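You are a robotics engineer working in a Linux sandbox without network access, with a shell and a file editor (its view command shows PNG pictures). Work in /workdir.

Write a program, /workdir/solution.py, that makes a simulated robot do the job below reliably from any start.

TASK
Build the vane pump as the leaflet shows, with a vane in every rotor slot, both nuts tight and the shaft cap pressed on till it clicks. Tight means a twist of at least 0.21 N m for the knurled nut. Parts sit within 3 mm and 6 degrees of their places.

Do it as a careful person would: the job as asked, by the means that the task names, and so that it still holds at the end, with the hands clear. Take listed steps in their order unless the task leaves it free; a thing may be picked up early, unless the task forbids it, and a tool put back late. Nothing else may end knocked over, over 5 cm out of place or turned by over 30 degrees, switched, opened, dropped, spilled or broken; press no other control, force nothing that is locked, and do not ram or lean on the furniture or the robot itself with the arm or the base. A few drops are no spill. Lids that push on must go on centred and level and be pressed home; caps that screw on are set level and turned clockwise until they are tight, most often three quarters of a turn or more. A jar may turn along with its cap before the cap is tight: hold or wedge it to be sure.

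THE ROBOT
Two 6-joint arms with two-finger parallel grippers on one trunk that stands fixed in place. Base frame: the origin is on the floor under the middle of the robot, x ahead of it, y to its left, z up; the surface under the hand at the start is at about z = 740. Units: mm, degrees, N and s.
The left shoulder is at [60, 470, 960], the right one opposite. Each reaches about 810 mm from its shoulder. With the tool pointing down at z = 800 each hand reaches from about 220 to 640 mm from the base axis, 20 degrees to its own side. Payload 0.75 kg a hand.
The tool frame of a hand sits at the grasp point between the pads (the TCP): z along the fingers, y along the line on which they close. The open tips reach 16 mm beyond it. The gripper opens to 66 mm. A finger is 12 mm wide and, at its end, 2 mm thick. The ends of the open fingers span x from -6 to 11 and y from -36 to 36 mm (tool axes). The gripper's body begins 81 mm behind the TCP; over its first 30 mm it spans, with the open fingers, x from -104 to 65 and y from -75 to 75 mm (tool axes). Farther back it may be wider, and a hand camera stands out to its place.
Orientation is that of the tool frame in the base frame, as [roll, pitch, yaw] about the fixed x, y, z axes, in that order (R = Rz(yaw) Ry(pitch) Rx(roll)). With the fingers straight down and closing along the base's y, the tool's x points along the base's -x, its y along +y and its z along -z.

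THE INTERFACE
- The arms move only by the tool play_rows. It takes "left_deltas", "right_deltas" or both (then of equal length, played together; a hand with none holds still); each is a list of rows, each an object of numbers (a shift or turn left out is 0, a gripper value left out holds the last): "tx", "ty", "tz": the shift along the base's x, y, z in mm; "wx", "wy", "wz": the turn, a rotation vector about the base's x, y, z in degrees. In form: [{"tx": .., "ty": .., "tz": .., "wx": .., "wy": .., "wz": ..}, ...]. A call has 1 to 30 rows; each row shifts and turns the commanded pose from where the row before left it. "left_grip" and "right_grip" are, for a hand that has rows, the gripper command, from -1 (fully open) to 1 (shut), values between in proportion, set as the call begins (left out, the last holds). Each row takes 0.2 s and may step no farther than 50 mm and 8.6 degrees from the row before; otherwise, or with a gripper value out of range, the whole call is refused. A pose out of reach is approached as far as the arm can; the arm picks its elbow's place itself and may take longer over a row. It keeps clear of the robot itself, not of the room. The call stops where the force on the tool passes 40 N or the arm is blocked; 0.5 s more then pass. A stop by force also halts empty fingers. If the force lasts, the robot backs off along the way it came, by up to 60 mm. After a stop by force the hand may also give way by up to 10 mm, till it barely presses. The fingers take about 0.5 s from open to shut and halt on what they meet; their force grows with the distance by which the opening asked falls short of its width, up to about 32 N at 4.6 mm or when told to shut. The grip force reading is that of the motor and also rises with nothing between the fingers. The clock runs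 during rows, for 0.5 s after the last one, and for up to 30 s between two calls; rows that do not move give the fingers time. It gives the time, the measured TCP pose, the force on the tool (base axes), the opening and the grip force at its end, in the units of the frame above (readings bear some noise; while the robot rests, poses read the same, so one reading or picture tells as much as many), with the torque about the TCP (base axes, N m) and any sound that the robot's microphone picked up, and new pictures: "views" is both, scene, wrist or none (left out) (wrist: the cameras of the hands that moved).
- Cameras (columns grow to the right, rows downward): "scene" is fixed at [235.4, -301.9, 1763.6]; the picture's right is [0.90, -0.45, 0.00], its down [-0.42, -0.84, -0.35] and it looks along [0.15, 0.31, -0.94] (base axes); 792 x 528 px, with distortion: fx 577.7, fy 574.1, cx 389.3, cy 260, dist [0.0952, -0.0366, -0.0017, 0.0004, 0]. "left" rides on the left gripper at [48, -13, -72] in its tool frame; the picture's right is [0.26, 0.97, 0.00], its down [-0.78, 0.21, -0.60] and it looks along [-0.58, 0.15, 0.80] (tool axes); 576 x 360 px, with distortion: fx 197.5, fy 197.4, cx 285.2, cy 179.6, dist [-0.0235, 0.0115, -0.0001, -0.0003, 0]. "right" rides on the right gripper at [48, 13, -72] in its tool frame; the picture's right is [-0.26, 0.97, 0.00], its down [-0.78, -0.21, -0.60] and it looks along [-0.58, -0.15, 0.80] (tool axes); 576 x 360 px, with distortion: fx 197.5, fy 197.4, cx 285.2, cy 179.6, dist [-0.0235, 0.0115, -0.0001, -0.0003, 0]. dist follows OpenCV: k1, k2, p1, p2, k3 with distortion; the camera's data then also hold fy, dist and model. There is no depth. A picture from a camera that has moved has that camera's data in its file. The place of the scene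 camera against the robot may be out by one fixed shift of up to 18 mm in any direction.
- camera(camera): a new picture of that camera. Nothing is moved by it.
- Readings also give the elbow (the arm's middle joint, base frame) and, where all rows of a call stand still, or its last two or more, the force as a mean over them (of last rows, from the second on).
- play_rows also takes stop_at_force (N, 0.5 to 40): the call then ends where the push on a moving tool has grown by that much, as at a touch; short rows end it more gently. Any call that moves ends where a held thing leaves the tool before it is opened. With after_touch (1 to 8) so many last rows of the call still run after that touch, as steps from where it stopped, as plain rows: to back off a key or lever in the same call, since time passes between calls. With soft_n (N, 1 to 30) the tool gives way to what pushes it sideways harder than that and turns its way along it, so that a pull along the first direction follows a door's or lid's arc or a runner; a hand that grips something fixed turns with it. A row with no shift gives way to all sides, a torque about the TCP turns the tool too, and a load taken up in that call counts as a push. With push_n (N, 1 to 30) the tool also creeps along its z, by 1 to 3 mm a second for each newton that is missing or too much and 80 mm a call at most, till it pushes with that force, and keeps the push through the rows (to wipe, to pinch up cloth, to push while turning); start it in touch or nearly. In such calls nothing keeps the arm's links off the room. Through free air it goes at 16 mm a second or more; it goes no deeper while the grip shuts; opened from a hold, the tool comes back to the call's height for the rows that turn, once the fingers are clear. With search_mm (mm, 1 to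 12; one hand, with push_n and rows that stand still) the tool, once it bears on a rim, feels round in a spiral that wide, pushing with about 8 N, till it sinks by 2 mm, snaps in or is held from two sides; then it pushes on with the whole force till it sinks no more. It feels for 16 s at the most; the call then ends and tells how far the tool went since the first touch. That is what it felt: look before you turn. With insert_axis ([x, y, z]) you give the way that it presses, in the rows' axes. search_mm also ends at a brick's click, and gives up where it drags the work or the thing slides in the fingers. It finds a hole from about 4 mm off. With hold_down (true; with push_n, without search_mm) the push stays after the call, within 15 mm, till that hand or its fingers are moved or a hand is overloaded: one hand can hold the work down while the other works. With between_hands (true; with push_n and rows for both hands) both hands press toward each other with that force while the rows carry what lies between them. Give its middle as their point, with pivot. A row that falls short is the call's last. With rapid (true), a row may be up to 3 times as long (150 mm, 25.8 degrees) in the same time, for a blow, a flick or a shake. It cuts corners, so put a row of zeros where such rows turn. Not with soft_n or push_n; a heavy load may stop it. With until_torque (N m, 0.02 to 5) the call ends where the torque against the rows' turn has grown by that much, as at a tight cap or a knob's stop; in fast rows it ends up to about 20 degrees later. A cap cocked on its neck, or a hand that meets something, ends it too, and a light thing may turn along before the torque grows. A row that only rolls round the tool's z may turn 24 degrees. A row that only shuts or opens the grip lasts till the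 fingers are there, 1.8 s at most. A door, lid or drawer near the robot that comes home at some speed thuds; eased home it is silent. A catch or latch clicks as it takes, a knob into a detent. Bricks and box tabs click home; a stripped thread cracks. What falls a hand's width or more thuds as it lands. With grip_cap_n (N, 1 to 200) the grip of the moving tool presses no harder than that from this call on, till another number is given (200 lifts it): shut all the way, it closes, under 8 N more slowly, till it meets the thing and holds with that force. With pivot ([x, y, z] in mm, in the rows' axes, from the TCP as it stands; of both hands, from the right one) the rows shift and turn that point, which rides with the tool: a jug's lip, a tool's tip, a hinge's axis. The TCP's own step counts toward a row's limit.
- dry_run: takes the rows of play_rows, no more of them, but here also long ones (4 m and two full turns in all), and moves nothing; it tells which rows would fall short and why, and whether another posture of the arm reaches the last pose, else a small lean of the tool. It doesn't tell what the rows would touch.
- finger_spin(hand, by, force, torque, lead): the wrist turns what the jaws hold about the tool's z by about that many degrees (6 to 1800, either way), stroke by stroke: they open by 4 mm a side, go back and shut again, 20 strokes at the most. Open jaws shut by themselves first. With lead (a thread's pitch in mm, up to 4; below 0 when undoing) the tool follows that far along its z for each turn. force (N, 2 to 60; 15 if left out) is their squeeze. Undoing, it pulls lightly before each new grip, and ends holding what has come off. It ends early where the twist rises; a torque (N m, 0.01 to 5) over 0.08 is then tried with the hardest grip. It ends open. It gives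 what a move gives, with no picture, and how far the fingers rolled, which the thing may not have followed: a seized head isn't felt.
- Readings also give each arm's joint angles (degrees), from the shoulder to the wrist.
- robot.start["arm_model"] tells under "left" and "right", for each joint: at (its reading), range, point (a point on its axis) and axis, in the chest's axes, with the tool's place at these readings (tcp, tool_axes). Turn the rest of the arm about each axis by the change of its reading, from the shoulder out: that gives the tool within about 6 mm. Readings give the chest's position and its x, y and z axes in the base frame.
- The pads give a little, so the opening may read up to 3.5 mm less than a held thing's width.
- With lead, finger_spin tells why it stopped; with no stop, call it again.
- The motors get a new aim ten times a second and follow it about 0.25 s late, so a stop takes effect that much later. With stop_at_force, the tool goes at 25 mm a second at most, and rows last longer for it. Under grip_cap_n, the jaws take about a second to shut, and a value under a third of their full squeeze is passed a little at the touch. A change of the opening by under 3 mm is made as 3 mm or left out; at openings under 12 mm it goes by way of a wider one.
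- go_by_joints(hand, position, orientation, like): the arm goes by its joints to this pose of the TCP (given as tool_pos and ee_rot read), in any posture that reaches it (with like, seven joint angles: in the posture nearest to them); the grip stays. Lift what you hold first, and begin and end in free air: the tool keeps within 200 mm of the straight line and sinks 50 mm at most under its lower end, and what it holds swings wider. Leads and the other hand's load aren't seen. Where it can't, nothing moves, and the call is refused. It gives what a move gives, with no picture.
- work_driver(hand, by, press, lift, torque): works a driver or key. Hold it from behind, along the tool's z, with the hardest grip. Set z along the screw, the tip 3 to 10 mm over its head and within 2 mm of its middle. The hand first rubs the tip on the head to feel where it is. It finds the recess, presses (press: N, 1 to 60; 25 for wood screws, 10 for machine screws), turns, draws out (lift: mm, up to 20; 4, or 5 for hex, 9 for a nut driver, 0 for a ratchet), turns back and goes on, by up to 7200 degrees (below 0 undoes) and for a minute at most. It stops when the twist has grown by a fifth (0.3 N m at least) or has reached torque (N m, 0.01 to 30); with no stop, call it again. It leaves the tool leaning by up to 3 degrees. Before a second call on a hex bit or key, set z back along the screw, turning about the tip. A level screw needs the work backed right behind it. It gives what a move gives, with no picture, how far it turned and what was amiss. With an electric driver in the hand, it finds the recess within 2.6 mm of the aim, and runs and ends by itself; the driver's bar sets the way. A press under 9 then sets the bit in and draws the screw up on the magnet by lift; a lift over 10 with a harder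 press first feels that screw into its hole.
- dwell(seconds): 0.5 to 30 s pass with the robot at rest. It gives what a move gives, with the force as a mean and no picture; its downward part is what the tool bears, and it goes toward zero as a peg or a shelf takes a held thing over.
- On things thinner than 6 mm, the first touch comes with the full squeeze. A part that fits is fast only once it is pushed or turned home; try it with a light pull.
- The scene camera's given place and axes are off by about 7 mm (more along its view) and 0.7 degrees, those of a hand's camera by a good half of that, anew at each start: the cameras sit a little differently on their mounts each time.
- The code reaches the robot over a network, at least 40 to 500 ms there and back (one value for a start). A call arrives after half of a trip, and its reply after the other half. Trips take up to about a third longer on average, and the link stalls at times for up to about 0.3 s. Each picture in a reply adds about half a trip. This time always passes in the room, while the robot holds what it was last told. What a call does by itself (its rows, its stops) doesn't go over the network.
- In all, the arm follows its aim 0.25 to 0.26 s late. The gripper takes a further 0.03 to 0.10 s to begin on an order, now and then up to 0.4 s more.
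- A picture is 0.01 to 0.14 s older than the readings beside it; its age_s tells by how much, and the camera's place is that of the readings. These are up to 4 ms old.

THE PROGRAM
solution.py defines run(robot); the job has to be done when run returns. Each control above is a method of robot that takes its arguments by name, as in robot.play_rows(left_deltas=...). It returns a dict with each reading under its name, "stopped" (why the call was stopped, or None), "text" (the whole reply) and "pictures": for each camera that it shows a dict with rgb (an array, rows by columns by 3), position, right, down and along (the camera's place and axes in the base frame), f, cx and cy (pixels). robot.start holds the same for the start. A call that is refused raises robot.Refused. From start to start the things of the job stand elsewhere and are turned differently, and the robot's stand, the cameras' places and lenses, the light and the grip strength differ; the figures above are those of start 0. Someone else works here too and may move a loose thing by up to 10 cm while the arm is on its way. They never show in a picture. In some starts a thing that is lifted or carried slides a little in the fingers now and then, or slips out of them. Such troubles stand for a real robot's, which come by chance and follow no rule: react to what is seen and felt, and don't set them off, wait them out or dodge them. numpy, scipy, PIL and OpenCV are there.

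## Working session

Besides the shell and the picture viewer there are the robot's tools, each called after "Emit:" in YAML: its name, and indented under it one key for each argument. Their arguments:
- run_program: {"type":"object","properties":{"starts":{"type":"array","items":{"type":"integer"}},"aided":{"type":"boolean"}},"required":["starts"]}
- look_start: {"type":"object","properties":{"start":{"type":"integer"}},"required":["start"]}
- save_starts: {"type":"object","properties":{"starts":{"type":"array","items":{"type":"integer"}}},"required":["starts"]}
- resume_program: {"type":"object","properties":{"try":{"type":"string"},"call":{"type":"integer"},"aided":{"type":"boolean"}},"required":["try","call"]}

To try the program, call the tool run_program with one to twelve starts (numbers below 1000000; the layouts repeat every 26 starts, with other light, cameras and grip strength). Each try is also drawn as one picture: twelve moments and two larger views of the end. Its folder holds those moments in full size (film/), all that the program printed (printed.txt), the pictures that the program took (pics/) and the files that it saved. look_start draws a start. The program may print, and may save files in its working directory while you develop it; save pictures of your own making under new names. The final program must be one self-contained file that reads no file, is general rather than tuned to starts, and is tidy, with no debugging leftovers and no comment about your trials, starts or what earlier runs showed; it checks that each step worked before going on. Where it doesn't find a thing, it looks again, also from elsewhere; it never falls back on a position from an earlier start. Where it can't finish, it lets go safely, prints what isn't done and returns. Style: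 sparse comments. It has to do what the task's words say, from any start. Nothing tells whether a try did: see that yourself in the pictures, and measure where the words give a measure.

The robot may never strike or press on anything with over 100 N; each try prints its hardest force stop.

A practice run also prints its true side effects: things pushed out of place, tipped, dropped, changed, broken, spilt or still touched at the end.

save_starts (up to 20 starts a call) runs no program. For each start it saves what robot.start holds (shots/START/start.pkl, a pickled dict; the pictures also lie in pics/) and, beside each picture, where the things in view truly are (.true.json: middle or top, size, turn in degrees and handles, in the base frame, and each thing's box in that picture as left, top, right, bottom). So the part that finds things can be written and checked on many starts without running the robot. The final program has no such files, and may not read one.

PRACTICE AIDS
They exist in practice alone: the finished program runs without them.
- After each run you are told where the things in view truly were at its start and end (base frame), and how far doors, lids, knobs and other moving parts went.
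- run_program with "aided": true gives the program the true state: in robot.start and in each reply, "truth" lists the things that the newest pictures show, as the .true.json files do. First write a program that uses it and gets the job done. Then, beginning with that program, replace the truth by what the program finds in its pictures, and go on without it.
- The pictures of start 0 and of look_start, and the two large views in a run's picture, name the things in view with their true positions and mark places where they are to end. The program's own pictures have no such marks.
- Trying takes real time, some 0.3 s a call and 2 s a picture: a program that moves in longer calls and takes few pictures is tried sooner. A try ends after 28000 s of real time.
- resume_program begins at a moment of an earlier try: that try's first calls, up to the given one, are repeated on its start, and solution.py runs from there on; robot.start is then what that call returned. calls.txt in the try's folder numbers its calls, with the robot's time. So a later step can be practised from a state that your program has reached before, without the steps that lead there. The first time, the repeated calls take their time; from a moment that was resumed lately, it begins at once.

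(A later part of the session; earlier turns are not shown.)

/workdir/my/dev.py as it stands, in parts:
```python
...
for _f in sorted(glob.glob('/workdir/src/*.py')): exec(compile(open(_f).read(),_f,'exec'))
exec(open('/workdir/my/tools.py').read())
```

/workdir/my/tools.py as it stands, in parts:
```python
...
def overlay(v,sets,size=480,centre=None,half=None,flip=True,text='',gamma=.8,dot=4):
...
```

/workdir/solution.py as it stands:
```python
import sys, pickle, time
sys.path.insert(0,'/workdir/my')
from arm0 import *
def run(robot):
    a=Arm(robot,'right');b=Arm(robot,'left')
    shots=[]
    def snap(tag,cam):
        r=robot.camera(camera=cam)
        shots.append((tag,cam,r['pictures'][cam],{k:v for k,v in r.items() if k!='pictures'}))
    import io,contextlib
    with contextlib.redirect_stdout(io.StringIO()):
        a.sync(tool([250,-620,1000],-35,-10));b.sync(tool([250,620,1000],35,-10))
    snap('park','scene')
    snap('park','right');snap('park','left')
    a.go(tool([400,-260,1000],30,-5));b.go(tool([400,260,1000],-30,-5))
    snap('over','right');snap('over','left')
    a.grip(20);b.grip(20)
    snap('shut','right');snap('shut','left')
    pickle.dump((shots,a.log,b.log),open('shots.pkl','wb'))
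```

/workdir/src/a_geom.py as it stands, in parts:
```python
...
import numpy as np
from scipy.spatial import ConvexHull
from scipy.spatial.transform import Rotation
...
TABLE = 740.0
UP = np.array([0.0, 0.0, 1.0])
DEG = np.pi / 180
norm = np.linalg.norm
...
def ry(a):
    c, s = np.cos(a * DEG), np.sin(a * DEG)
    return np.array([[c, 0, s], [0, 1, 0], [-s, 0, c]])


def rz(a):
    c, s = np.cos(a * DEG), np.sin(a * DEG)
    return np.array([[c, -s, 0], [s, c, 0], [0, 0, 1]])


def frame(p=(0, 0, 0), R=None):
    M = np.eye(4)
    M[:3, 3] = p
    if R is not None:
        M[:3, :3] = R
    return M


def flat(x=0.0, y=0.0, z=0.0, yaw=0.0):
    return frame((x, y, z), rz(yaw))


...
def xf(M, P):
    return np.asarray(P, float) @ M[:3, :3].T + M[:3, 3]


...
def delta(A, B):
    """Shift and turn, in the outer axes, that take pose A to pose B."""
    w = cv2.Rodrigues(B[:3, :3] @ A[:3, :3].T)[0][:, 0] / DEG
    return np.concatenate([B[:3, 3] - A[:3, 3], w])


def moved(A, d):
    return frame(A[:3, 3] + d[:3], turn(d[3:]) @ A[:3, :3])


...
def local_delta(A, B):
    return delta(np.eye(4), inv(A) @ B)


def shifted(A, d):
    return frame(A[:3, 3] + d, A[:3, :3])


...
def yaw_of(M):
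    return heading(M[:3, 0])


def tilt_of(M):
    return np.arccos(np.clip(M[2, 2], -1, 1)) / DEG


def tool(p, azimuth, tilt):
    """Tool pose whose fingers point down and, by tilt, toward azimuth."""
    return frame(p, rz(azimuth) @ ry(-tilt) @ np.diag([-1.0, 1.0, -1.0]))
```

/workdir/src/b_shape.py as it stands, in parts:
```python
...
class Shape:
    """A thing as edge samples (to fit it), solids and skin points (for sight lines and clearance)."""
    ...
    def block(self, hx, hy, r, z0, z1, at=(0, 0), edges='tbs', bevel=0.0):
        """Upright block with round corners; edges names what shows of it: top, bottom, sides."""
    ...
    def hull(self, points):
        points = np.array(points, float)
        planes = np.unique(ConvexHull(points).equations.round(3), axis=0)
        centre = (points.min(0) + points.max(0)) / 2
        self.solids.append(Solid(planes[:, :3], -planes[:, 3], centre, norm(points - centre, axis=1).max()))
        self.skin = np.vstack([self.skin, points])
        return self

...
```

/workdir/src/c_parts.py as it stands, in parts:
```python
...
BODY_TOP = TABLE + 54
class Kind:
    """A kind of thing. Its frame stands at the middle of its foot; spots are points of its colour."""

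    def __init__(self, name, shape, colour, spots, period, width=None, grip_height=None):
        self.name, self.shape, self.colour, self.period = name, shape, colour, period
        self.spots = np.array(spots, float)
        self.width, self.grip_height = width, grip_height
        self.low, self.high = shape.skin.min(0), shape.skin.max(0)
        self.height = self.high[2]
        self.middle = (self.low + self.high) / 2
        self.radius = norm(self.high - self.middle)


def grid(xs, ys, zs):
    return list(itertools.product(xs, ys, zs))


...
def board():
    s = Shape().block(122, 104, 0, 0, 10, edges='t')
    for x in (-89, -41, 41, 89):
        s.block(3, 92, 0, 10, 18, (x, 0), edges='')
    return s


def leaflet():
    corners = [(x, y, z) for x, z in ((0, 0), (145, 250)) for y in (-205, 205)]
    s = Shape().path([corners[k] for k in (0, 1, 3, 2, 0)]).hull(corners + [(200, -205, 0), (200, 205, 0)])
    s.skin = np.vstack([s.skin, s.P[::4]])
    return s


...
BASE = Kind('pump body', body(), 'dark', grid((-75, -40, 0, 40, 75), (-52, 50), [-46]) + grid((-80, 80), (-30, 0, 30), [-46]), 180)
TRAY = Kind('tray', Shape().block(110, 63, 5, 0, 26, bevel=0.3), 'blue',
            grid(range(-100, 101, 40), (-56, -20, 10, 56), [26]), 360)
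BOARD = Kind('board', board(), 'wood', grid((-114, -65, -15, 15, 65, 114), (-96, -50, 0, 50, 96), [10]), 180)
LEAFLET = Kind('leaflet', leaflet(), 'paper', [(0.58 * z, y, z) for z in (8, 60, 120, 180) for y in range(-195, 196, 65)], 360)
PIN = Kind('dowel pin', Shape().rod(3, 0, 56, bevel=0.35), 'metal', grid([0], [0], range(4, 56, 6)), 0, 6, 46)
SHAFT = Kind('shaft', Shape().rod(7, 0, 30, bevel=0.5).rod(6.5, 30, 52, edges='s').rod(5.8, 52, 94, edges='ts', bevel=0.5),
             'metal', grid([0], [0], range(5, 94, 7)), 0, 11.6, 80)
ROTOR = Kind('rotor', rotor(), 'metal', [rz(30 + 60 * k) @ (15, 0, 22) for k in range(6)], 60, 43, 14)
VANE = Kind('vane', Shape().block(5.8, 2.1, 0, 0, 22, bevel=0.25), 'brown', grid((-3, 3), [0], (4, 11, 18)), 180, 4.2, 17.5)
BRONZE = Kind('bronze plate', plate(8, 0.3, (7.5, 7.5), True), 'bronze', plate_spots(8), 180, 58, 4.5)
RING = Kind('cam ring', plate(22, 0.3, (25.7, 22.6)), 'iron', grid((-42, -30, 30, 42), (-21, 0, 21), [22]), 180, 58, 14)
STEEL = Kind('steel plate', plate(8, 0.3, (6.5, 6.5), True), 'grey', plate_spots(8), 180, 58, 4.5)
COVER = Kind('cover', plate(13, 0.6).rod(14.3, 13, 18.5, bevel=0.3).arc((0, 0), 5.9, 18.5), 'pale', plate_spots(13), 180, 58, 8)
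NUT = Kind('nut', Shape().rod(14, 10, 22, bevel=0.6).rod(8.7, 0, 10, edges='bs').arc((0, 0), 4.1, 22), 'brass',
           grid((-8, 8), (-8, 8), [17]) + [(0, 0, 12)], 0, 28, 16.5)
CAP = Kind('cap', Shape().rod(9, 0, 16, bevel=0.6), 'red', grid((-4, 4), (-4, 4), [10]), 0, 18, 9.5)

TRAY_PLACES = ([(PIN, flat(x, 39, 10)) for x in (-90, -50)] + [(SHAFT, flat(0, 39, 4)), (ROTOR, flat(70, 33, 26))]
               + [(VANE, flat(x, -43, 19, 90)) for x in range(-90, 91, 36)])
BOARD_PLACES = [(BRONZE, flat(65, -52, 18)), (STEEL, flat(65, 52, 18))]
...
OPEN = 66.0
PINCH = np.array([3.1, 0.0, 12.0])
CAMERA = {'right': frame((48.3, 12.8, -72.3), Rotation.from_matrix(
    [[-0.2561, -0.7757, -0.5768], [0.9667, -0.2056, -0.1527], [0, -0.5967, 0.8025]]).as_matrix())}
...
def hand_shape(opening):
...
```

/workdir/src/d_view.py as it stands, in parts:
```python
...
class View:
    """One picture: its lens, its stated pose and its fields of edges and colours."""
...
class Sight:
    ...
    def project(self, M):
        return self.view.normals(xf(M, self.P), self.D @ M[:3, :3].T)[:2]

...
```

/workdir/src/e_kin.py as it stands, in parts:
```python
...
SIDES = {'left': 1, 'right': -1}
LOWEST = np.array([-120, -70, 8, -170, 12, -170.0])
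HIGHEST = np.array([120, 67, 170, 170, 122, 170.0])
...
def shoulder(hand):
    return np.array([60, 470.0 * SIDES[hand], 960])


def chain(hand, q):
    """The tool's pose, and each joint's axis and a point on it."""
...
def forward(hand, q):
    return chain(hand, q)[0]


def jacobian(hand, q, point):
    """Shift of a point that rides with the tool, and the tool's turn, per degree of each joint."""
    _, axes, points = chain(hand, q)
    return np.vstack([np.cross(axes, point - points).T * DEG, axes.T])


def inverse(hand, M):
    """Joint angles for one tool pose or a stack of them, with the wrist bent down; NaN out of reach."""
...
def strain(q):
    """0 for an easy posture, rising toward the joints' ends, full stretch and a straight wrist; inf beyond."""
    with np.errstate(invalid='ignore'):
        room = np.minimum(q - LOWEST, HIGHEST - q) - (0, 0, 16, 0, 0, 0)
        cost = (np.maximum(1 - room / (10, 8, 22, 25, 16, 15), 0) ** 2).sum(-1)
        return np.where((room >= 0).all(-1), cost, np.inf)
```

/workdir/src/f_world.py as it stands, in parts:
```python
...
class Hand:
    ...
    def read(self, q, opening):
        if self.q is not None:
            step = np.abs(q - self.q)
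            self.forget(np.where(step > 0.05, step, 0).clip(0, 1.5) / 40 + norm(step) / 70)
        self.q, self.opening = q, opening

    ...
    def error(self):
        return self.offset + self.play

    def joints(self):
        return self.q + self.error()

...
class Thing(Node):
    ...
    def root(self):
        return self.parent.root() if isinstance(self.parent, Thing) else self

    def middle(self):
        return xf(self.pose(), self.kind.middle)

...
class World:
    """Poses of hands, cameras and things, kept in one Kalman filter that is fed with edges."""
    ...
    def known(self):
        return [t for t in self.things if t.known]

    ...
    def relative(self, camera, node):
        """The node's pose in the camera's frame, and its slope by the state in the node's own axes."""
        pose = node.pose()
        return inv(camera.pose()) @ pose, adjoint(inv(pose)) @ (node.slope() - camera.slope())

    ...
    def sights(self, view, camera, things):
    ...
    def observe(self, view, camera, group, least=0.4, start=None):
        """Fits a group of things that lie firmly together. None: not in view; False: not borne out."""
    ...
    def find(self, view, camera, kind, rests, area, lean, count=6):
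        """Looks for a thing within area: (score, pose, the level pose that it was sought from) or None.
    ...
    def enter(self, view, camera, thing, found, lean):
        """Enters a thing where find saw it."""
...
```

```bash
cd /workdir; python - <<'E'
import re
s=open('src/c_parts.py').read()
s=s.replace("Shape().block(122, 104, 0, 0, 10, edges='t')","Shape().block(124, 98, 0, 0, 10)").replace("s.block(3, 92, 0, 10, 18, (x, 0), edges='')","s.block(4, 90, 0, 10, 18, (x, 0), edges='t')")
s=s.replace("(-96, -50, 0, 50, 96), [10])","(-92, -50, 0, 50, 92), [10])")
s=s.replace("((0, 0), (145, 250)) for y in (-205, 205)]","((0, 0), (149, 257)) for y in (-210, 210)]").replace("(200, -205, 0), (200, 205, 0)","(200, -210, 0), (200, 210, 0)")
s=s.replace("0, 6, 46)","0, 6, 38)").replace("0, 11.6, 80)","0, 11.6, 70)").replace("60, 43, 14)","60, 43, 10)").replace("180, 4.2, 17.5)","180, 4.2, 13.5)")
s=s.replace("180, 58, 4.5)","180, 58, 0)").replace("180, 58, 14)","180, 58, 8)").replace("180, 58, 8)\nNUT","180, 58, 2.5)\nNUT").replace("0, 28, 16.5)","0, 28, 11.5)").replace("0, 18, 9.5)","0, 18, 5)")
s=s.replace('''    """A kind of thing. Its frame stands at the middle of its foot; spots are points of its colour."""''','''    """A kind of thing. Its frame stands at the middle of its foot; spots are points of its colour.

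    It looks the same turned by period (0: round) and is gripped across width, down to grip_height."""''')
open('src/c_parts.py','w').write(s)
s=open('src/e_kin.py').read()
s=s.replace("[-120, -70, 8, -170, 12, -170.0]","[-120, -70, 31, -170, 12, -170.0]").replace(" - (0, 0, 16, 0, 0, 0)","").replace("(10, 8, 22, 25, 16, 15)","(10, 8, 25, 25, 18, 15)")
open('src/e_kin.py','w').write(s)
E
cat > src/g_arm.py <<'E'
# ---------------------------------------------------------------- moving a soft arm

ROW_KEYS = ('tx', 'ty', 'tz', 'wx', 'wy', 'wz')
JOINT_PACE = np.array([3.6, 3.6, 4.5, 7.5, 6.5, 7.5])
GIVE = np.array([0.0, 0.5, 0.26, 1.0, 1.0, 0.0])


class Trouble(Exception):
    """A step did not work out."""


class Arm:
    """Aims each joint beyond its goal by its droop and its friction band, both learnt as it moves."""

    def __init__(self, cell, name):
        self.cell, self.name, self.hand = cell, name, cell.world.hands[name]
        self.command = self.aim = None
        self.load, self.weight, self.asked = None, 0.0, OPEN
        self.lag = np.array([[0, -0.6, -0.3, 0, 0, 0], [0.1, 0.95, 0.35, 0.1, 0.1, 0.1]]).T
        self.lag_cov = np.array([np.diag([0.8, d]) ** 2 for d in (0.05, 0.2, 0.1, 0.08, 0.08, 0.08)])

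    def pose(self):
        return self.hand.pose()

    def take(self, reply):
        R = Rotation.from_euler('xyz', reply[self.name + '_ee_rot'], degrees=True).as_matrix()
        self.reading = frame(reply[self.name + '_tool_pos'], R)
        q = inverse(self.name, self.reading)
        if np.isnan(q).any():
            q = np.array(reply[self.name + '_joint angles'], float)[[0, 1, 3, 4, 5, 6]]
        self.hand.read(q, reply[self.name + '_opening'])

    def jump(self, goal):
        """Goes to a pose by the robot's own planner, which also makes the commanded pose known."""
        q = inverse(self.name, goal)
        euler = Rotation.from_matrix(goal[:3, :3]).as_euler('xyz', degrees=True)
        reply = self.cell.take(self.cell.robot.go_by_joints(
            hand=self.name, position=goal[:3, 3].tolist(), orientation=euler.tolist(), like=np.insert(q, 2, 0).tolist()))
        self.command, self.aim = (self.reading, self.hand.q) if reply['stopped'] else (goal, q)

    def droop(self, q, force=None):
        """Aim minus angle at which the joints rest, with force pushing the tool."""
        force = -UP * self.weight if force is None else force - UP * self.weight
        point = xf(forward(self.name, q), PINCH)
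        return self.lag[:, 0] - GIVE * (force @ jacobian(self.name, q, point)[:3]) / DEG / 1000

    def play(self, aims, **options):
        rows, at = [], self.command
        for aim in aims:
            goal = forward(self.name, aim)
            d = delta(at, goal)
            n = int(max(norm(d[:3]) / 49, norm(d[3:]) / 8.5)) + 1
            rows += [dict(zip(ROW_KEYS, (d / n).tolist()))] * n
            at = goal
        for i in range(0, len(rows), 30):
            reply = self.cell.take(self.cell.robot.play_rows(**{self.name + '_deltas': rows[i:i + 30]}, **options))
            if reply['stopped']:
                self.command, self.aim = self.reading, self.hand.q
                return reply
        self.command, self.aim = at, aims[-1]
        return reply

    def follow(self, path, free=True, **options):
        """Moves through true joint angles; a move that meets nothing (free) teaches the lag."""
        start, band = self.hand.q, self.lag[:, 1]
        rest = start + self.droop(start)
        at, aim, way, run, aims = start, np.clip(self.aim, rest - band, rest + band), np.zeros(6), np.zeros(6), []
        for q in np.array(path) - self.hand.error():
            moves = np.abs(q - at) > 0.03
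            run = np.where(moves, np.abs(q - at) + run * (np.sign(q - at) == way), run)
            way = np.where(moves, np.sign(q - at), way)
            if not aims and np.abs(rest + way * band - aim)[moves].max(initial=0) > 0.3:
                aims.append(np.where(moves, rest + 0.8 * way * band, aim))
            aim, at = np.where(moves, q + self.droop(q) + way * band, aim), np.where(moves, q, at)
            aims.append(aim)
        reply = self.play(aims, **options)
        miss = at - self.hand.q
        self.lag_cov[:, 0, 0] += 0.0004 + (0.01 * norm(at - start)) ** 2
        if free and not reply['stopped'] and np.abs(miss).max() < 3.5:
            for j in np.flatnonzero((run > 0.5) | ((self.hand.q - start) * way > 0.1)):
                H, P = np.array([1, way[j]]), self.lag_cov[j]
                gain = P @ H / (H @ P @ H + 0.12 ** 2)
                self.lag[j] += gain * miss[j]
                P -= np.outer(gain, H @ P)
            self.lag[:, 1] = self.lag[:, 1].clip(0, (0.5, 1.8, 0.9, 0.6, 0.6, 0.6))
        return reply

    def straight(self, goal, step=20.0, start=None):
        """Joint angles along the straight way to goal, or None where the arm can't follow it."""
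        start = self.pose() if start is None else start
        d = delta(start, goal)
        n = int(max(norm(d[:3]) / step, norm(d[3:]) / 5)) + 1
        path = inverse(self.name, np.array([moved(start, d * k / n) for k in range(n + 1)]))
        with np.errstate(invalid='ignore'):
            fine = (path[1:] > LOWEST - (0, 0, 9, 3, 4, 3)).all() and (path[1:] < HIGHEST + 2).all()
        return path[1:] if fine and np.abs(np.diff(path, axis=0)).max() < 40 else None

    def line(self, goal, step=20.0, free=True, **options):
        path = self.straight(goal, step)
        if path is None:
            raise Trouble(f'the {self.name} hand cannot reach where it has to go')
        return self.follow(path, free, **options)

    def trim(self, goal, point=PINCH, across=0.5, height=1.0, tries=3):
        """Brings a point of the tool to where goal has it, with the lighter joints as far as they will do."""
        for _ in range(tries):
            pose, q = self.pose(), self.hand.joints()
            d = np.r_[xf(goal, point) - xf(pose, point), delta(pose, goal)[3:]]
            if norm(d[:2]) < across and abs(d[2]) < height and norm(d[3:]) < 1.5:
                return True
            J = jacobian(self.name, q, xf(pose, point))
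            weights = np.array([8, 8, 4 * across / height, 1, 1, 1])
            for first in (3, 2):
                dq = np.zeros(6)
                A = J[:, first:] * weights[:, None]
                dq[first:] = np.linalg.solve(A.T @ A + np.eye(6 - first) * 0.3, A.T @ (d * weights))
                left = d - J @ dq
                if norm(left[:2]) < 0.5 * across and abs(left[2]) < 0.8 * height and norm(left[3:]) < 1.3:
                    self.follow([q + dq])
                    break
            else:
                self.line(goal, 6)
        return False

    def grip(self, opening, rows=3, **options):
        self.asked = opening
        reply = self.cell.take(self.cell.robot.play_rows(
            **{self.name + '_deltas': [{}] * rows, self.name + '_grip': float(np.clip(1 - opening / 33, -1, 1))}, **options))
        if reply['stopped']:
            self.command, self.aim = self.reading, self.hand.q
        return self.hand.opening


E
cat > src/h_plan.py <<'E'
# ---------------------------------------------------------------- clearance, ways and grips

FAR = 30.0
TILTS = np.arange(-55, 56, 5)


class Body:
    """Solids and skin points of several shapes in one frame."""

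    def __init__(self, placed=(), grow=0.0):
        self.solids = [s.at(M, grow) for shape, M in placed for s in shape.solids]
        self.skin = np.vstack([np.zeros((0, 3))] + [xf(M, shape.skin) for shape, M in placed])
        self.grow = np.full(len(self.skin), grow)

    def __add__(self, other):
        both = Body()
        both.solids, both.skin = self.solids + other.solids, np.vstack([self.skin, other.skin])
        both.grow = np.r_[self.grow, other.grow]
        return both

    def clearance(self, poses, room):
        """How near this body comes to the table or to room, at each pose; FAR at the most."""
        R, p = poses[:, :3, :3], poses[:, :3, 3]
        skin = self.skin @ R.transpose(0, 2, 1) + p[:, None]
        gap = np.minimum(skin[..., 2].min(1) - TABLE, FAR)
        low, high = skin.min((0, 1)) - FAR - 15, skin.max((0, 1)) + FAR + 15
        keep = ((room.skin > low) & (room.skin < high)).all(1)
        points, grow = room.skin[keep], room.grow[keep]
        for s in self.solids:
            i, j = np.nonzero(cdist(R @ s.centre + p, points) < s.radius + FAR)
            np.minimum.at(gap, i, s.distance(np.einsum('nk,nkj->nj', points[j] - p[i], R[i])) - grow[j])
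        flat_skin = skin.reshape(-1, 3)
        for s in room.solids:
            if norm(np.clip(s.centre, low, high) - s.centre) < s.radius:
                i = np.flatnonzero(cdist(flat_skin, s.centre[None])[:, 0] < s.radius + FAR)
                np.minimum.at(gap, i // len(self.skin), s.distance(flat_skin[i]))
        return gap


def things_body(things):
    return Body([(t.kind.shape, t.pose()) for t in things])


def hand_body(opening, load=None, at=np.eye(4), grow=0.0):
    return Body([(hand_shape(round(opening)), at)] + ([(load.kind.shape, at @ load.M)] if load else []), grow)


def arm_body(arm, pose=None):
    """A hand with its load and forearm, and a margin, as something for the other hand to keep clear of."""
    pose = arm.pose() if pose is None else pose
    _, _, points = chain(arm.name, np.nan_to_num(inverse(arm.name, pose)))
    forearm = Shape().hull([p + c for p in points[2:4] for c in grid(*[(-36, 36)] * 3)])
    return hand_body(arm.hand.opening, arm.load, pose, 12) + Body([(forearm, np.eye(4))], 12)


def crowding(gap, least, ample):
    return np.where(gap < least, np.inf, np.maximum(1 - (gap - least) / (ample - least), 0) ** 2)


def grip_poses(kind, azimuths=None):
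    """The ways to grip a kind of thing, as tool poses in its frame, by azimuth and tilt."""
    azimuths = np.arange(0, 360, kind.period or 10) if azimuths is None else azimuths
    poses = np.array([[tool((0, 0, 0), a, t) for t in TILTS] for a in azimuths])
    lowest = (poses[..., 2, :3] @ np.array([(8.1, 0, 16.3), (-1.8, 0, 16.3)]).T).min(-1)
    poses[..., :3, 3] = -poses[..., :3, :3] @ PINCH
    poses[..., 2, 3] = kind.grip_height - lowest
    return poses


def wide_for(kind):
    return min(kind.width + 18, OPEN)


def loose_for(kind):
    return min(max(kind.width + 9, 14), OPEN)


def pose_costs(hand, poses, opening, room, rise, least=1.5):
    """How awkward it is to work at each tool pose, and at rise above it."""
    shape, poses = poses.shape[:-2], poses.reshape(-1, 4, 4)
    above = poses + frame(UP * rise) - np.eye(4)
    q, q_above = inverse(hand, poses), inverse(hand, above)
    cost = np.maximum(strain(q), strain(q_above)) + 0.25 * (poses[:, 2, 2] + 1)
    cost += 0.1 * (np.nan_to_num(q[:, 5]) / 90) ** 2 + np.where(np.abs(q - q_above).max(1) < 60, 0, np.inf)
    if room is not None:
        i = np.flatnonzero(cost < np.inf)
        if len(i):
            tips = hand_body(opening)
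            gap = tips.clearance(poses[i] + frame(UP * 2) - np.eye(4), room)
            cost[i] += 1.5 * crowding(gap, least, 4) + 0.3 * crowding(tips.clearance(above[i], room), least, 15)
    return cost.reshape(shape)


def joint_path(corners, pace=1.0):
    path = []
    for a, b in zip(corners, corners[1:]):
        n = int(np.max(np.abs(b - a) / JOINT_PACE / pace)) + 1
        path += [a + (b - a) * (k + 1) / n for k in range(n)]
    return path


def find_way(arm, goal, room):
    """Corners, in joint angles, of a clear way to goal; None if there is none."""
    a, b = arm.hand.joints(), inverse(arm.name, goal)
    if np.isnan(b).any():
        return None
    body = hand_body(max(arm.hand.opening, arm.asked), arm.load)
    ends = body.clearance(np.array([arm.pose(), goal]), room)

    def lifted(q, height, back=0):
        pose = forward(arm.name, q)
        inward = (shoulder(arm.name) - pose[:3, 3]) * (1, 1, 0)
        for more in (0, 15, 40):
            up = inverse(arm.name, shifted(pose, UP * height + inward / norm(inward) * (back + more)))
            if strain(up) < np.inf and np.abs(up - q).max() < 70:
                return up
        return q - (0, height / 10, 0, 0, 0, 0)

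    home = inverse(arm.name, home_pose(arm.name))
    ways = [[a, b]]
    for height, back in ((25, 0), (55, 0), (40, 50), (90, 0), (90, 60), (140, 20), (60, 120), (160, 100)):
        up_a, up_b = lifted(a, height, back), lifted(b, height, back)
        ways += [[a, up_a, b], [a, up_b, b], [a, up_a, up_b, b]]
    for height in (30, 70, 130):
        ways += [[a, lifted(a, height), home, lifted(b, height), b]]
    best = (-5.0, None)
    for corners in sorted(ways, key=lambda w: len(joint_path(w))):
        poses = np.array([forward(arm.name, q) for q in [a] + joint_path(corners, 0.4)])
        went = np.r_[0, np.cumsum(norm(np.diff(poses[:, :3, 3], axis=0), axis=1))]
        need = np.minimum(np.minimum(ends[0] + 0.2 * went, ends[1] + 0.2 * (went[-1] - went)) - 1, 20)
        spare = (body.clearance(poses, room) - need).min()
        if spare > 0:
            return corners
        best = max(best, (spare, corners), key=lambda c: c[0])
    return best[1]


def home_pose(hand):
    return tool((300, 400 * SIDES[hand], 1000), -15 * SIDES[hand], -5)


def viewpoints(hand, target, distances, elevations, aims=(11, 24)):
    """Tool poses from which the hand's camera has target clear of its fingers."""
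    poses = []
    for azimuth, elevation, aim, distance in itertools.product(range(0, 360, 15), elevations, aims, distances):
        pose = tool((0, 0, 0), azimuth, 90 - elevation - aim)
        eye = target - rz(azimuth) @ ry(elevation) @ (distance, 0, 0)
        poses.append(shifted(pose, eye - xf(pose, CAMERA[hand][:3, 3])))
    return np.array(poses)


E
sed -i 's/^from scipy.spatial import ConvexHull/from scipy.spatial import ConvexHull\nfrom scipy.spatial.distance import cdist/' src/a_geom.py
cat > src/i_cell.py <<'E'
# ---------------------------------------------------------------- the robot in its room

TABLE_AREA = (225, 790, -600, 640)
LEANS = {RING: (9, 9), COVER: (9, 9), NUT: (2, 3), CAP: (2, 3)}
FIRM = (0.3, 0.15)
IN_PLACE = (0.2, 0.2, 0.05, 0.3, 0.3, 0.5)


class Cell:
    def __init__(self, robot):
        self.robot, self.world = robot, World()
        self.arms = {name: Arm(self, name) for name in SIDES}
        self.take(robot.start)
        self.base, self.tray, self.board, self.leaflet, self.ring, self.cover, self.cap, *self.nuts = (
            Thing(self.world, kind) for kind in (BASE, TRAY, BOARD, LEAFLET, RING, COVER, CAP, NUT, NUT))
        *self.pins, self.shaft, self.rotor = (Thing(self.world, kind) for kind, _ in TRAY_PLACES[:4])
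        self.vanes = [Thing(self.world, VANE) for _ in range(6)]
        self.bronze, self.steel = (Thing(self.world, kind) for kind, _ in BOARD_PLACES)
        self.views = {}

    def take(self, reply):
        for arm in self.arms.values():
            arm.take(reply)
        return reply

    def other(self, arm):
        return self.arms['left' if arm.name == 'right' else 'right']

    def room(self, *without):
        held = [arm.load for arm in self.arms.values()]
        return things_body([t for t in self.world.known() if t not in without and t not in held])

    def snap(self, *arms):
        reply = self.take(self.robot.play_rows(views='wrist', **{arm.name + '_deltas': [{}] for arm in arms}))
        return {arm: reply['pictures'].get(arm.name) or self.robot.camera(camera=arm.name)['pictures'][arm.name]
                for arm in arms}

    def look(self, *arms, skip=()):
        """Takes pictures with the hands' cameras and fits what lies near: {group's lead: borne out}."""
        seen = {}
        for t in self.world.things:
            t.score = t.size = 0.0
        for arm, picture in self.snap(*arms).items():
            self.views[arm] = View(picture)
        for arm in arms:
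            self.fit_view(arm, seen, skip)
        return seen

    def fit_view(self, arm, seen, skip=()):
        view, camera = self.views[arm], arm.hand.camera
        eye = camera.pose()[:3, 3]
        leads = [t for t in self.world.known() if t.root() is t and t is not self.leaflet and t not in skip]
        looms = {t: t.kind.radius / norm(t.middle() - eye) for t in leads if norm(t.middle() - eye) < 300 + t.kind.radius}
        for lead in sorted(looms, key=lambda t: (t.parent is not None, -looms[t])):
            group = [t for t in self.world.group(lead) if t not in skip]
            result = self.world.observe(view, camera, group)
            if result is not None:
                seen[lead] = seen.get(lead, False) or result

    def travel(self, arm, goal, pace=1.0):
        """Takes a hand to goal by a clear way, sending the other one home if it is in that way."""
        other = self.other(arm)
        for last in (False, True):
            body = arm_body(other)
            free = hand_body(max(arm.hand.opening, arm.asked), arm.load).clearance(goal[None], body)[0] > 2
            corners = find_way(arm, goal, self.room() + body) if free else None
            if corners is not None:
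                arm.follow(joint_path(corners, pace))
                if norm(delta(arm.pose(), goal)[:3]) > 30:
                    raise Trouble(f'the {arm.name} hand was held up on its way')
                return
            corners = None if last else find_way(other, home_pose(other.name), self.room() + arm_body(arm))
            if corners is None:
                raise Trouble(f'the {arm.name} hand finds no clear way')
            other.follow(joint_path(corners))

    def calibrate(self, arm):
        done = 0
        for opening in (OPEN, 22, 44, 56, 32):
            arm.grip(opening, 4)
            done += self.world.calibrate(self.snap(arm)[arm], arm.hand)
            if done == 2:
                break
        arm.grip(OPEN)
        if not done:
            raise Trouble(f'the {arm.name} camera does not show its fingers')

    def seek(self, view, camera, thing, area=TABLE_AREA, least=0.5):
        kind = thing.kind
        lean = LEANS.get(kind, FIRM)
        level = BODY_TOP if kind is BASE else TABLE + 7 * (kind in (RING, COVER))
        found = self.world.find(view, camera, kind, [flat(z=level)], area, lean)
        if not found or found[0] < least:
            return False
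        if kind in (BASE, BOARD, TRAY) and yaw_of(found[1]) > 0:
            found = (found[0], found[1] @ flat(yaw=180), found[2] @ flat(yaw=180))
        self.world.enter(view, camera, thing, found, lean)
        contents = {TRAY: zip(self.pins + [self.shaft, self.rotor] + self.vanes, TRAY_PLACES),
                    BOARD: zip((self.bronze, self.steel), BOARD_PLACES)}
        for part, (_, M) in contents.get(kind, ()):
            part.put(thing, M, IN_PLACE)
        return True

    def survey(self):
        for name, arm in self.arms.items():
            arm.jump(tool((230, 640 * SIDES[name], 1020), 42 * SIDES[name], -10))
        view = View(self.robot.camera(camera='scene')['pictures']['scene'])
        self.world.scene.put(None, view.pose, (12, 12, 13, 0.6, 0.6, 0.6))
        self.seek(view, self.world.scene, self.leaflet, (560, 900, -350, 350), 0.4)
        for thing in (self.tray, self.base, self.board, self.cover, self.ring, self.cap, *self.nuts):
            self.seek(view, self.world.scene, thing, least=0.55 if thing.kind in LEANS else 0.4)
        for arm in self.arms.values():
            arm.follow(joint_path([arm.hand.joints(), inverse(arm.name, home_pose(arm.name))]))
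            self.calibrate(arm)


E
cat > my/hooks.py <<'E'
# dev instrumentation, appended after the sources
exec(open('/workdir/my/tools.py').read())
import traceback,copy
LOG=open('log.txt','w',buffering=1)
def log(*a): print('%6.1f'%NOW[0],*a,file=LOG)
NOW=[0.];CALLS=[0];LOOKS=[0];TRUTH=[None];MOVES=[];T0=time.process_time()
class Spy:
    def __init__(s,robot): s._r=robot;s.start=robot.start;s.Refused=robot.Refused
    def __getattr__(s,name):
        f=getattr(s._r,name)
        def call(**k):
            r=f(**k);CALLS[0]+=1;NOW[0]=r.get('time',NOW[0])
            if r.get('truth'): TRUTH[0]=r['truth']
            if r.get('stopped'): log('STOPPED',name,r['stopped'])
            for l in r.get('text','').split('\n'):
                if any(w in l.lower() for w in ('sound','heard','click','thud','crack','slip','left the tool','microphone')): log('TEXT',l[:200])
            return r
        return call
_follow=Arm.follow
def follow(s,path,free=True,**o):
    q0=s.hand.q.copy();a0=s.aim.copy();err=s.hand.error().copy();lag=s.lag.copy();r=_follow(s,path,free,**o)
    goal=forward(s.name,np.array(path[-1]));d=delta(goal,forward(s.name,s.hand.q+err))
    MOVES.append((s.name,free,s.weight,q0,a0,np.array(path)-err,s.aim.copy(),s.hand.q.copy(),lag,r['stopped']))
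    log(' move',s.name[0],len(path),'' if free else 'c','to',goal[:3,3].round(0),'miss',d.round(1),'F',np.round(r[s.name+'_force'],0))
    return r
Arm.follow=follow
_grip=Arm.grip
def grip(s,w,*a,**k):
    p=s.pose();r=_grip(s,w,*a,**k);log(' grip',s.name[0],w,'->',r,'moved',delta(p,s.pose()).round(1));return r
Arm.grip=grip
_snap=Cell.snap
def snap(c,*arms):
    r=_snap(c,*arms);c._pics=r;return r
Cell.snap=snap
def nm(t): return t.kind.name.split()[-1 if t.kind in (PIN,BASE,RING) else 0][:6]
def draw(c,arm,name,text=''):
    v=c.views[arm];w=c.world;cam=arm.hand.camera
    S=w.sights(v,cam,[t for t in w.known() if t is not c.leaflet])
    im=overlay(v,[si.project(w.relative(cam,t)[0])[0] for t,si in S.items()],size=1152,centre=v.size/2,half=288,dot=3,gamma=.75)[216:936]
    cv2.putText(im,name+' '+text,(4,20),0,.7,(0,0,0),4);cv2.putText(im,name+' '+text,(4,20),0,.7,(255,255,255),1)
    os.makedirs('ov',exist_ok=True);cv2.imwrite(f'ov/{name}.jpg',im[:,:,::-1],[1,88])
def state(c):
    r,v,p=c.robot,c.views,getattr(c,'_pics',None);c.robot,c.views,c._pics=None,{},None
    try: return dumps(c)
    finally: c.robot,c.views,c._pics=r,v,p
import io
class _P(pickle.Pickler):
    def persistent_id(s,o):
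        if isinstance(o,Kind): return 'K'+o.name
        if isinstance(o,type) and o.__name__ in globals() and globals()[o.__name__] is o and o.__name__ not in ('Rotation',): return 'C'+o.__name__
    def reducer_override(s,o):
        if type(o).__name__ in globals() and globals()[type(o).__name__] is type(o) and not isinstance(o,(type,Kind)) and hasattr(o,'__dict__'): return (object.__new__,(type(o),),o.__dict__)
        return NotImplemented
class _U(pickle.Unpickler):
    def persistent_load(s,i):
        return globals()[i[1:]] if i[0]=='C' else [k for k in globals().values() if isinstance(k,Kind) and k.name==i[1:]][0]
def dumps(o):
    f=io.BytesIO();_P(f).dump(o);return f.getvalue()
def loads(b): return _U(io.BytesIO(b)).load()
_fit=Cell.fit_view
def fit_view(c,arm,seen,*a,**k):
    if not getattr(c,'_fresh',0): return _fit(c,arm,seen,*a,**k)
    p=arm.pose();r=_fit(c,arm,seen,*a,**k)
    c._note.append(f'{arm.name[0]} shift {delta(p,arm.pose()).round(1)}');return r
Cell.fit_view=fit_view
_look=Cell.look
def look(c,*arms,**k):
    LOOKS[0]+=1;n=LOOKS[0];c._note=[];c._fresh=0;st=state(c);c._fresh=1;t0=time.process_time()
    seen=_look(c,*arms,**k);c._fresh=0
    os.makedirs('st',exist_ok=True)
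    pickle.dump((st,{a.name:({**p,'rgb':cv2.imencode('.png',p['rgb'])[1]},a.hand.q,a.hand.opening) for a,p in c._pics.items()},TRUTH[0]),open(f'st/{n:03d}.pkl','wb'))
    log('look',n,'%.1fs'%(time.process_time()-t0),'; '.join(c._note),' '.join('%s:%.2f/%d'%(nm(t),t.score,t.size) for t in c.world.things if t.size),'FAILED '+','.join(nm(t) for t in seen if not seen[t]) if not all(seen.values()) else '')
    for a in arms:
        if a.load: log('   held',nm(a.load),a.load.M[:3,3].round(1),'tilt %.1f'%tilt_of(a.load.pose()),'in base',local_delta(c.base.pose(),a.load.pose()).round(1))
        draw(c,a,f'{n:03d}{a.name[0]}')
    return seen
Cell.look=look
def mark(c,name):
    os.makedirs('ck',exist_ok=True);pickle.dump((state(c),CALLS[0],LOOKS[0]),open(f'ck/{name}.pkl','wb'));log('=== checkpoint',name,'call',CALLS[0],'cpu %.0f'%(time.process_time()-T0))
    pickle.dump(MOVES,open('moves.pkl','wb'))
def restore(path,robot):
    st,CALLS[0],LOOKS[0]=pickle.load(open(path,'rb'));c=loads(st);c.robot=robot;return c
E
cat > my/build.sh <<'E'
#!/bin/bash
# build.sh [experiment file]: dev build with hooks; no argument: the clean program
cd /workdir
if [ -z "$1" ]; then cat src/*.py > solution.py; else cat src/*.py my/hooks.py "$1" > solution.py; fi
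python -c "import ast;ast.parse(open('/workdir/solution.py').read())"
E
chmod +x my/build.sh
cat > my/x_cal.py <<'E'
def run(robot):
    c=Cell(Spy(robot));c.survey();mark(c,'survey')
    log([ (nm(t),t.middle().round()) for t in c.world.known() if t.root() is t])
    rng=np.random.default_rng(0)
    for arm in c.arms.values():
        log(arm.name,'mount',local_delta(CAMERA[arm.name],arm.hand.camera.M))
        for target,n in ((c.base,12),(c.tray if arm.name=='right' else c.board,5)):
            V=viewpoints(arm.name,target.middle()+UP*5,(150,190,230),(30,45,60,75,90))
            V=V[strain(inverse(arm.name,V))<1];V=V[hand_body(66).clearance(V,c.room())>25]
            for k in range(n):
                G=V[rng.integers(len(V))]
                try: c.travel(arm,G)
                except Trouble as e: log(e);continue
                c.look(arm);log('   q',arm.hand.q.round(0),'err',arm.hand.error())
                if k==0 and target is c.base:
                    for j in (0,1,2,3,4,5):
                        for d in (1.2,-1.2):
                            arm.follow([arm.hand.joints()+np.eye(6)[j]*d]);c.look(arm)
                    for d in ((3,0,0),(0,3,0),(0,0,3),(-2,-2,-2),(1,0,0),(0,-1,0)):
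                        log('trim',d,arm.trim(shifted(arm.pose(),d),across=.4,height=.8))
        c.travel(arm,home_pose(arm.name))
    mark(c,'end')
E
my/build.sh my/x_cal.py
```

```text
(no output)
```

Emit:
run_program:
  starts: [0,3,11]

```text
start 0: the program ran to its end; ended at 319 s after 173 calls; force stops 0; side effects: none; picture: runs/011_start0/film.png
truly, at the start (base frame, mm): bronze wear plate middle [473.0, 201.0, 762.0], turned -84.0 degrees; cam ring middle [378.0, 190.0, 756.0], turned 20.0 degrees; steel port plate middle [576.0, 212.0, 762.0], turned -84.0 degrees; pump cover middle [380.0, 310.0, 755.0], turned 52.0 degrees; dowel pin middle [640.0, -207.0, 778.0], turned -101.0 degrees; dowel pin middle [632.0, -246.0, 778.0], turned -101.0 degrees; pump shaft middle [623.0, -295.0, 791.0], turned -101.0 degrees; slotted rotor middle [604.0, -363.0, 777.0], turned -101.0 degrees; pump vane middle [559.0, -192.0, 770.0], turned -11.0 degrees; pump vane middle [553.0, -227.0, 770.0], turned -11.0 degrees; pump vane middle [546.0, -262.0, 770.0], turned -11.0 degrees; pump vane middle [539.0, -298.0, 770.0], turned -11.0 degrees; pump vane middle [532.0, -333.0, 770.0], turned -11.0 degrees; pump vane middle [525.0, -368.0, 770.0], turned -11.0 degrees; knurled nut middle [455.0, -332.0, 751.0], turned -14.0 degrees; knurled nut middle [432.0, -153.0, 751.0], turned -11.0 degrees
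truly, at the end (base frame, mm): bronze wear plate middle [473.0, 201.0, 762.0], turned -84.0 degrees; cam ring middle [378.0, 190.0, 756.0], turned 20.0 degrees; steel port plate middle [576.0, 212.0, 762.0], turned -84.0 degrees; pump cover middle [380.0, 310.0, 755.0], turned 52.0 degrees; dowel pin middle [640.0, -207.0, 778.0], turned -101.0 degrees; dowel pin middle [632.0, -246.0, 778.0], turned -101.0 degrees; pump shaft middle [623.0, -295.0, 791.0], turned -101.0 degrees; slotted rotor middle [604.0, -363.0, 777.0], turned -101.0 degrees; pump vane middle [559.0, -192.0, 770.0], turned -11.0 degrees; pump vane middle [553.0, -227.0, 770.0], turned -11.0 degrees; pump vane middle [546.0, -262.0, 770.0], turned -11.0 degrees; pump vane middle [539.0, -298.0, 770.0], turned -11.0 degrees; pump vane middle [532.0, -333.0, 770.0], turned -11.0 degrees; pump vane middle [525.0, -368.0, 770.0], turned -11.0 degrees; knurled nut middle [455.0, -332.0, 751.0], turned -14.0 degrees; knurled nut middle [432.0, -153.0, 751.0], turned -11.0 degrees

start 3: the program ran to its end; ended at 311 s after 173 calls; force stops 0; side effects: none; picture: runs/011_start3/film.png
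truly, at the start (base frame, mm): bronze wear plate middle [495.0, 237.0, 762.0], turned -94.0 degrees; cam ring middle [436.0, 387.0, 761.0], turned -76.0 degrees; steel port plate middle [599.0, 230.0, 762.0], turned -94.0 degrees; pump cover middle [563.0, 72.0, 757.0], turned 54.0 degrees; dowel pin middle [547.0, -201.0, 778.0], turned -128.0 degrees; dowel pin middle [523.0, -232.0, 778.0], turned -128.0 degrees; pump shaft middle [492.0, -272.0, 791.0], turned -128.0 degrees; slotted rotor middle [445.0, -324.0, 777.0], turned -128.0 degrees; pump vane middle [482.0, -151.0, 770.0], turned -38.0 degrees; pump vane middle [460.0, -179.0, 770.0], turned -38.0 degrees; pump vane middle [438.0, -208.0, 770.0], turned -38.0 degrees; pump vane middle [416.0, -236.0, 770.0], turned -38.0 degrees; pump vane middle [394.0, -265.0, 770.0], turned -38.0 degrees; pump vane middle [372.0, -293.0, 770.0], turned -38.0 degrees; knurled nut middle [585.0, -78.0, 751.0], turned 11.0 degrees; knurled nut middle [653.0, -276.0, 751.0], turned 43.0 degrees
truly, at the end (base frame, mm): bronze wear plate middle [495.0, 237.0, 762.0], turned -94.0 degrees; cam ring middle [436.0, 387.0, 761.0], turned -76.0 degrees; steel port plate middle [599.0, 230.0, 762.0], turned -94.0 degrees; pump cover middle [563.0, 72.0, 757.0], turned 54.0 degrees; dowel pin middle [547.0, -201.0, 778.0], turned -128.0 degrees; dowel pin middle [523.0, -232.0, 778.0], turned -128.0 degrees; pump shaft middle [492.0, -272.0, 791.0], turned -128.0 degrees; slotted rotor middle [445.0, -324.0, 777.0], turned -128.0 degrees; pump vane middle [482.0, -151.0, 770.0], turned -38.0 degrees; pump vane middle [460.0, -179.0, 770.0], turned -38.0 degrees; pump vane middle [438.0, -208.0, 770.0], turned -38.0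 degrees; pump vane middle [416.0, -236.0, 770.0], turned -38.0 degrees; pump vane middle [394.0, -265.0, 770.0], turned -38.0 degrees; pump vane middle [372.0, -293.0, 770.0], turned -38.0 degrees; knurled nut middle [585.0, -78.0, 751.0], turned 11.0 degrees; knurled nut middle [653.0, -276.0, 751.0], turned 43.0 degrees

start 11: the program ran to its end; ended at 269 s after 169 calls; force stops 0; side effects: none; picture: runs/011_start11/film.png
truly, at the start (base frame, mm): bronze wear plate middle [456.0, 337.0, 762.0], turned -88.0 degrees; cam ring middle [332.0, 258.0, 751.0], turned 8.0 degrees; steel port plate middle [560.0, 340.0, 762.0], turned -88.0 degrees; pump cover middle [618.0, 164.0, 749.0], turned 155.0 degrees; dowel pin middle [510.0, -50.0, 778.0], turned -75.0 degrees; dowel pin middle [521.0, -88.0, 778.0], turned -75.0 degrees; pump shaft middle [534.0, -137.0, 791.0], turned -75.0 degrees; slotted rotor middle [547.0, -206.0, 777.0], turned -75.0 degrees; pump vane middle [431.0, -72.0, 770.0], turned 15.0 degrees; pump vane middle [441.0, -106.0, 770.0], turned 15.0 degrees; pump vane middle [450.0, -141.0, 770.0], turned 15.0 degrees; pump vane middle [460.0, -176.0, 770.0], turned 15.0 degrees; pump vane middle [469.0, -210.0, 770.0], turned 15.0 degrees; pump vane middle [479.0, -245.0, 770.0], turned 15.0 degrees; knurled nut middle [246.0, 35.0, 751.0], turned 113.0 degrees; knurled nut middle [378.0, 93.0, 751.0], turned -81.0 degrees
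truly, at the end (base frame, mm): bronze wear plate middle [456.0, 337.0, 762.0], turned -88.0 degrees; cam ring middle [332.0, 258.0, 751.0], turned 8.0 degrees; steel port plate middle [560.0, 340.0, 762.0], turned -88.0 degrees; pump cover middle [618.0, 164.0, 749.0], turned 155.0 degrees; dowel pin middle [510.0, -50.0, 778.0], turned -75.0 degrees; dowel pin middle [521.0, -88.0, 778.0], turned -75.0 degrees; pump shaft middle [534.0, -137.0, 791.0], turned -75.0 degrees; slotted rotor middle [547.0, -206.0, 777.0], turned -75.0 degrees; pump vane middle [431.0, -72.0, 770.0], turned 15.0 degrees; pump vane middle [441.0, -106.0, 770.0], turned 15.0 degrees; pump vane middle [450.0, -141.0, 770.0], turned 15.0 degrees; pump vane middle [460.0, -176.0, 770.0], turned 15.0 degrees; pump vane middle [469.0, -210.0, 770.0], turned 15.0 degrees; pump vane middle [479.0, -245.0, 770.0], turned 15.0 degrees; knurled nut middle [246.0, 35.0, 751.0], turned 113.0 degrees; knurled nut middle [378.0, 93.0, 751.0], turned -81.0 degrees
```

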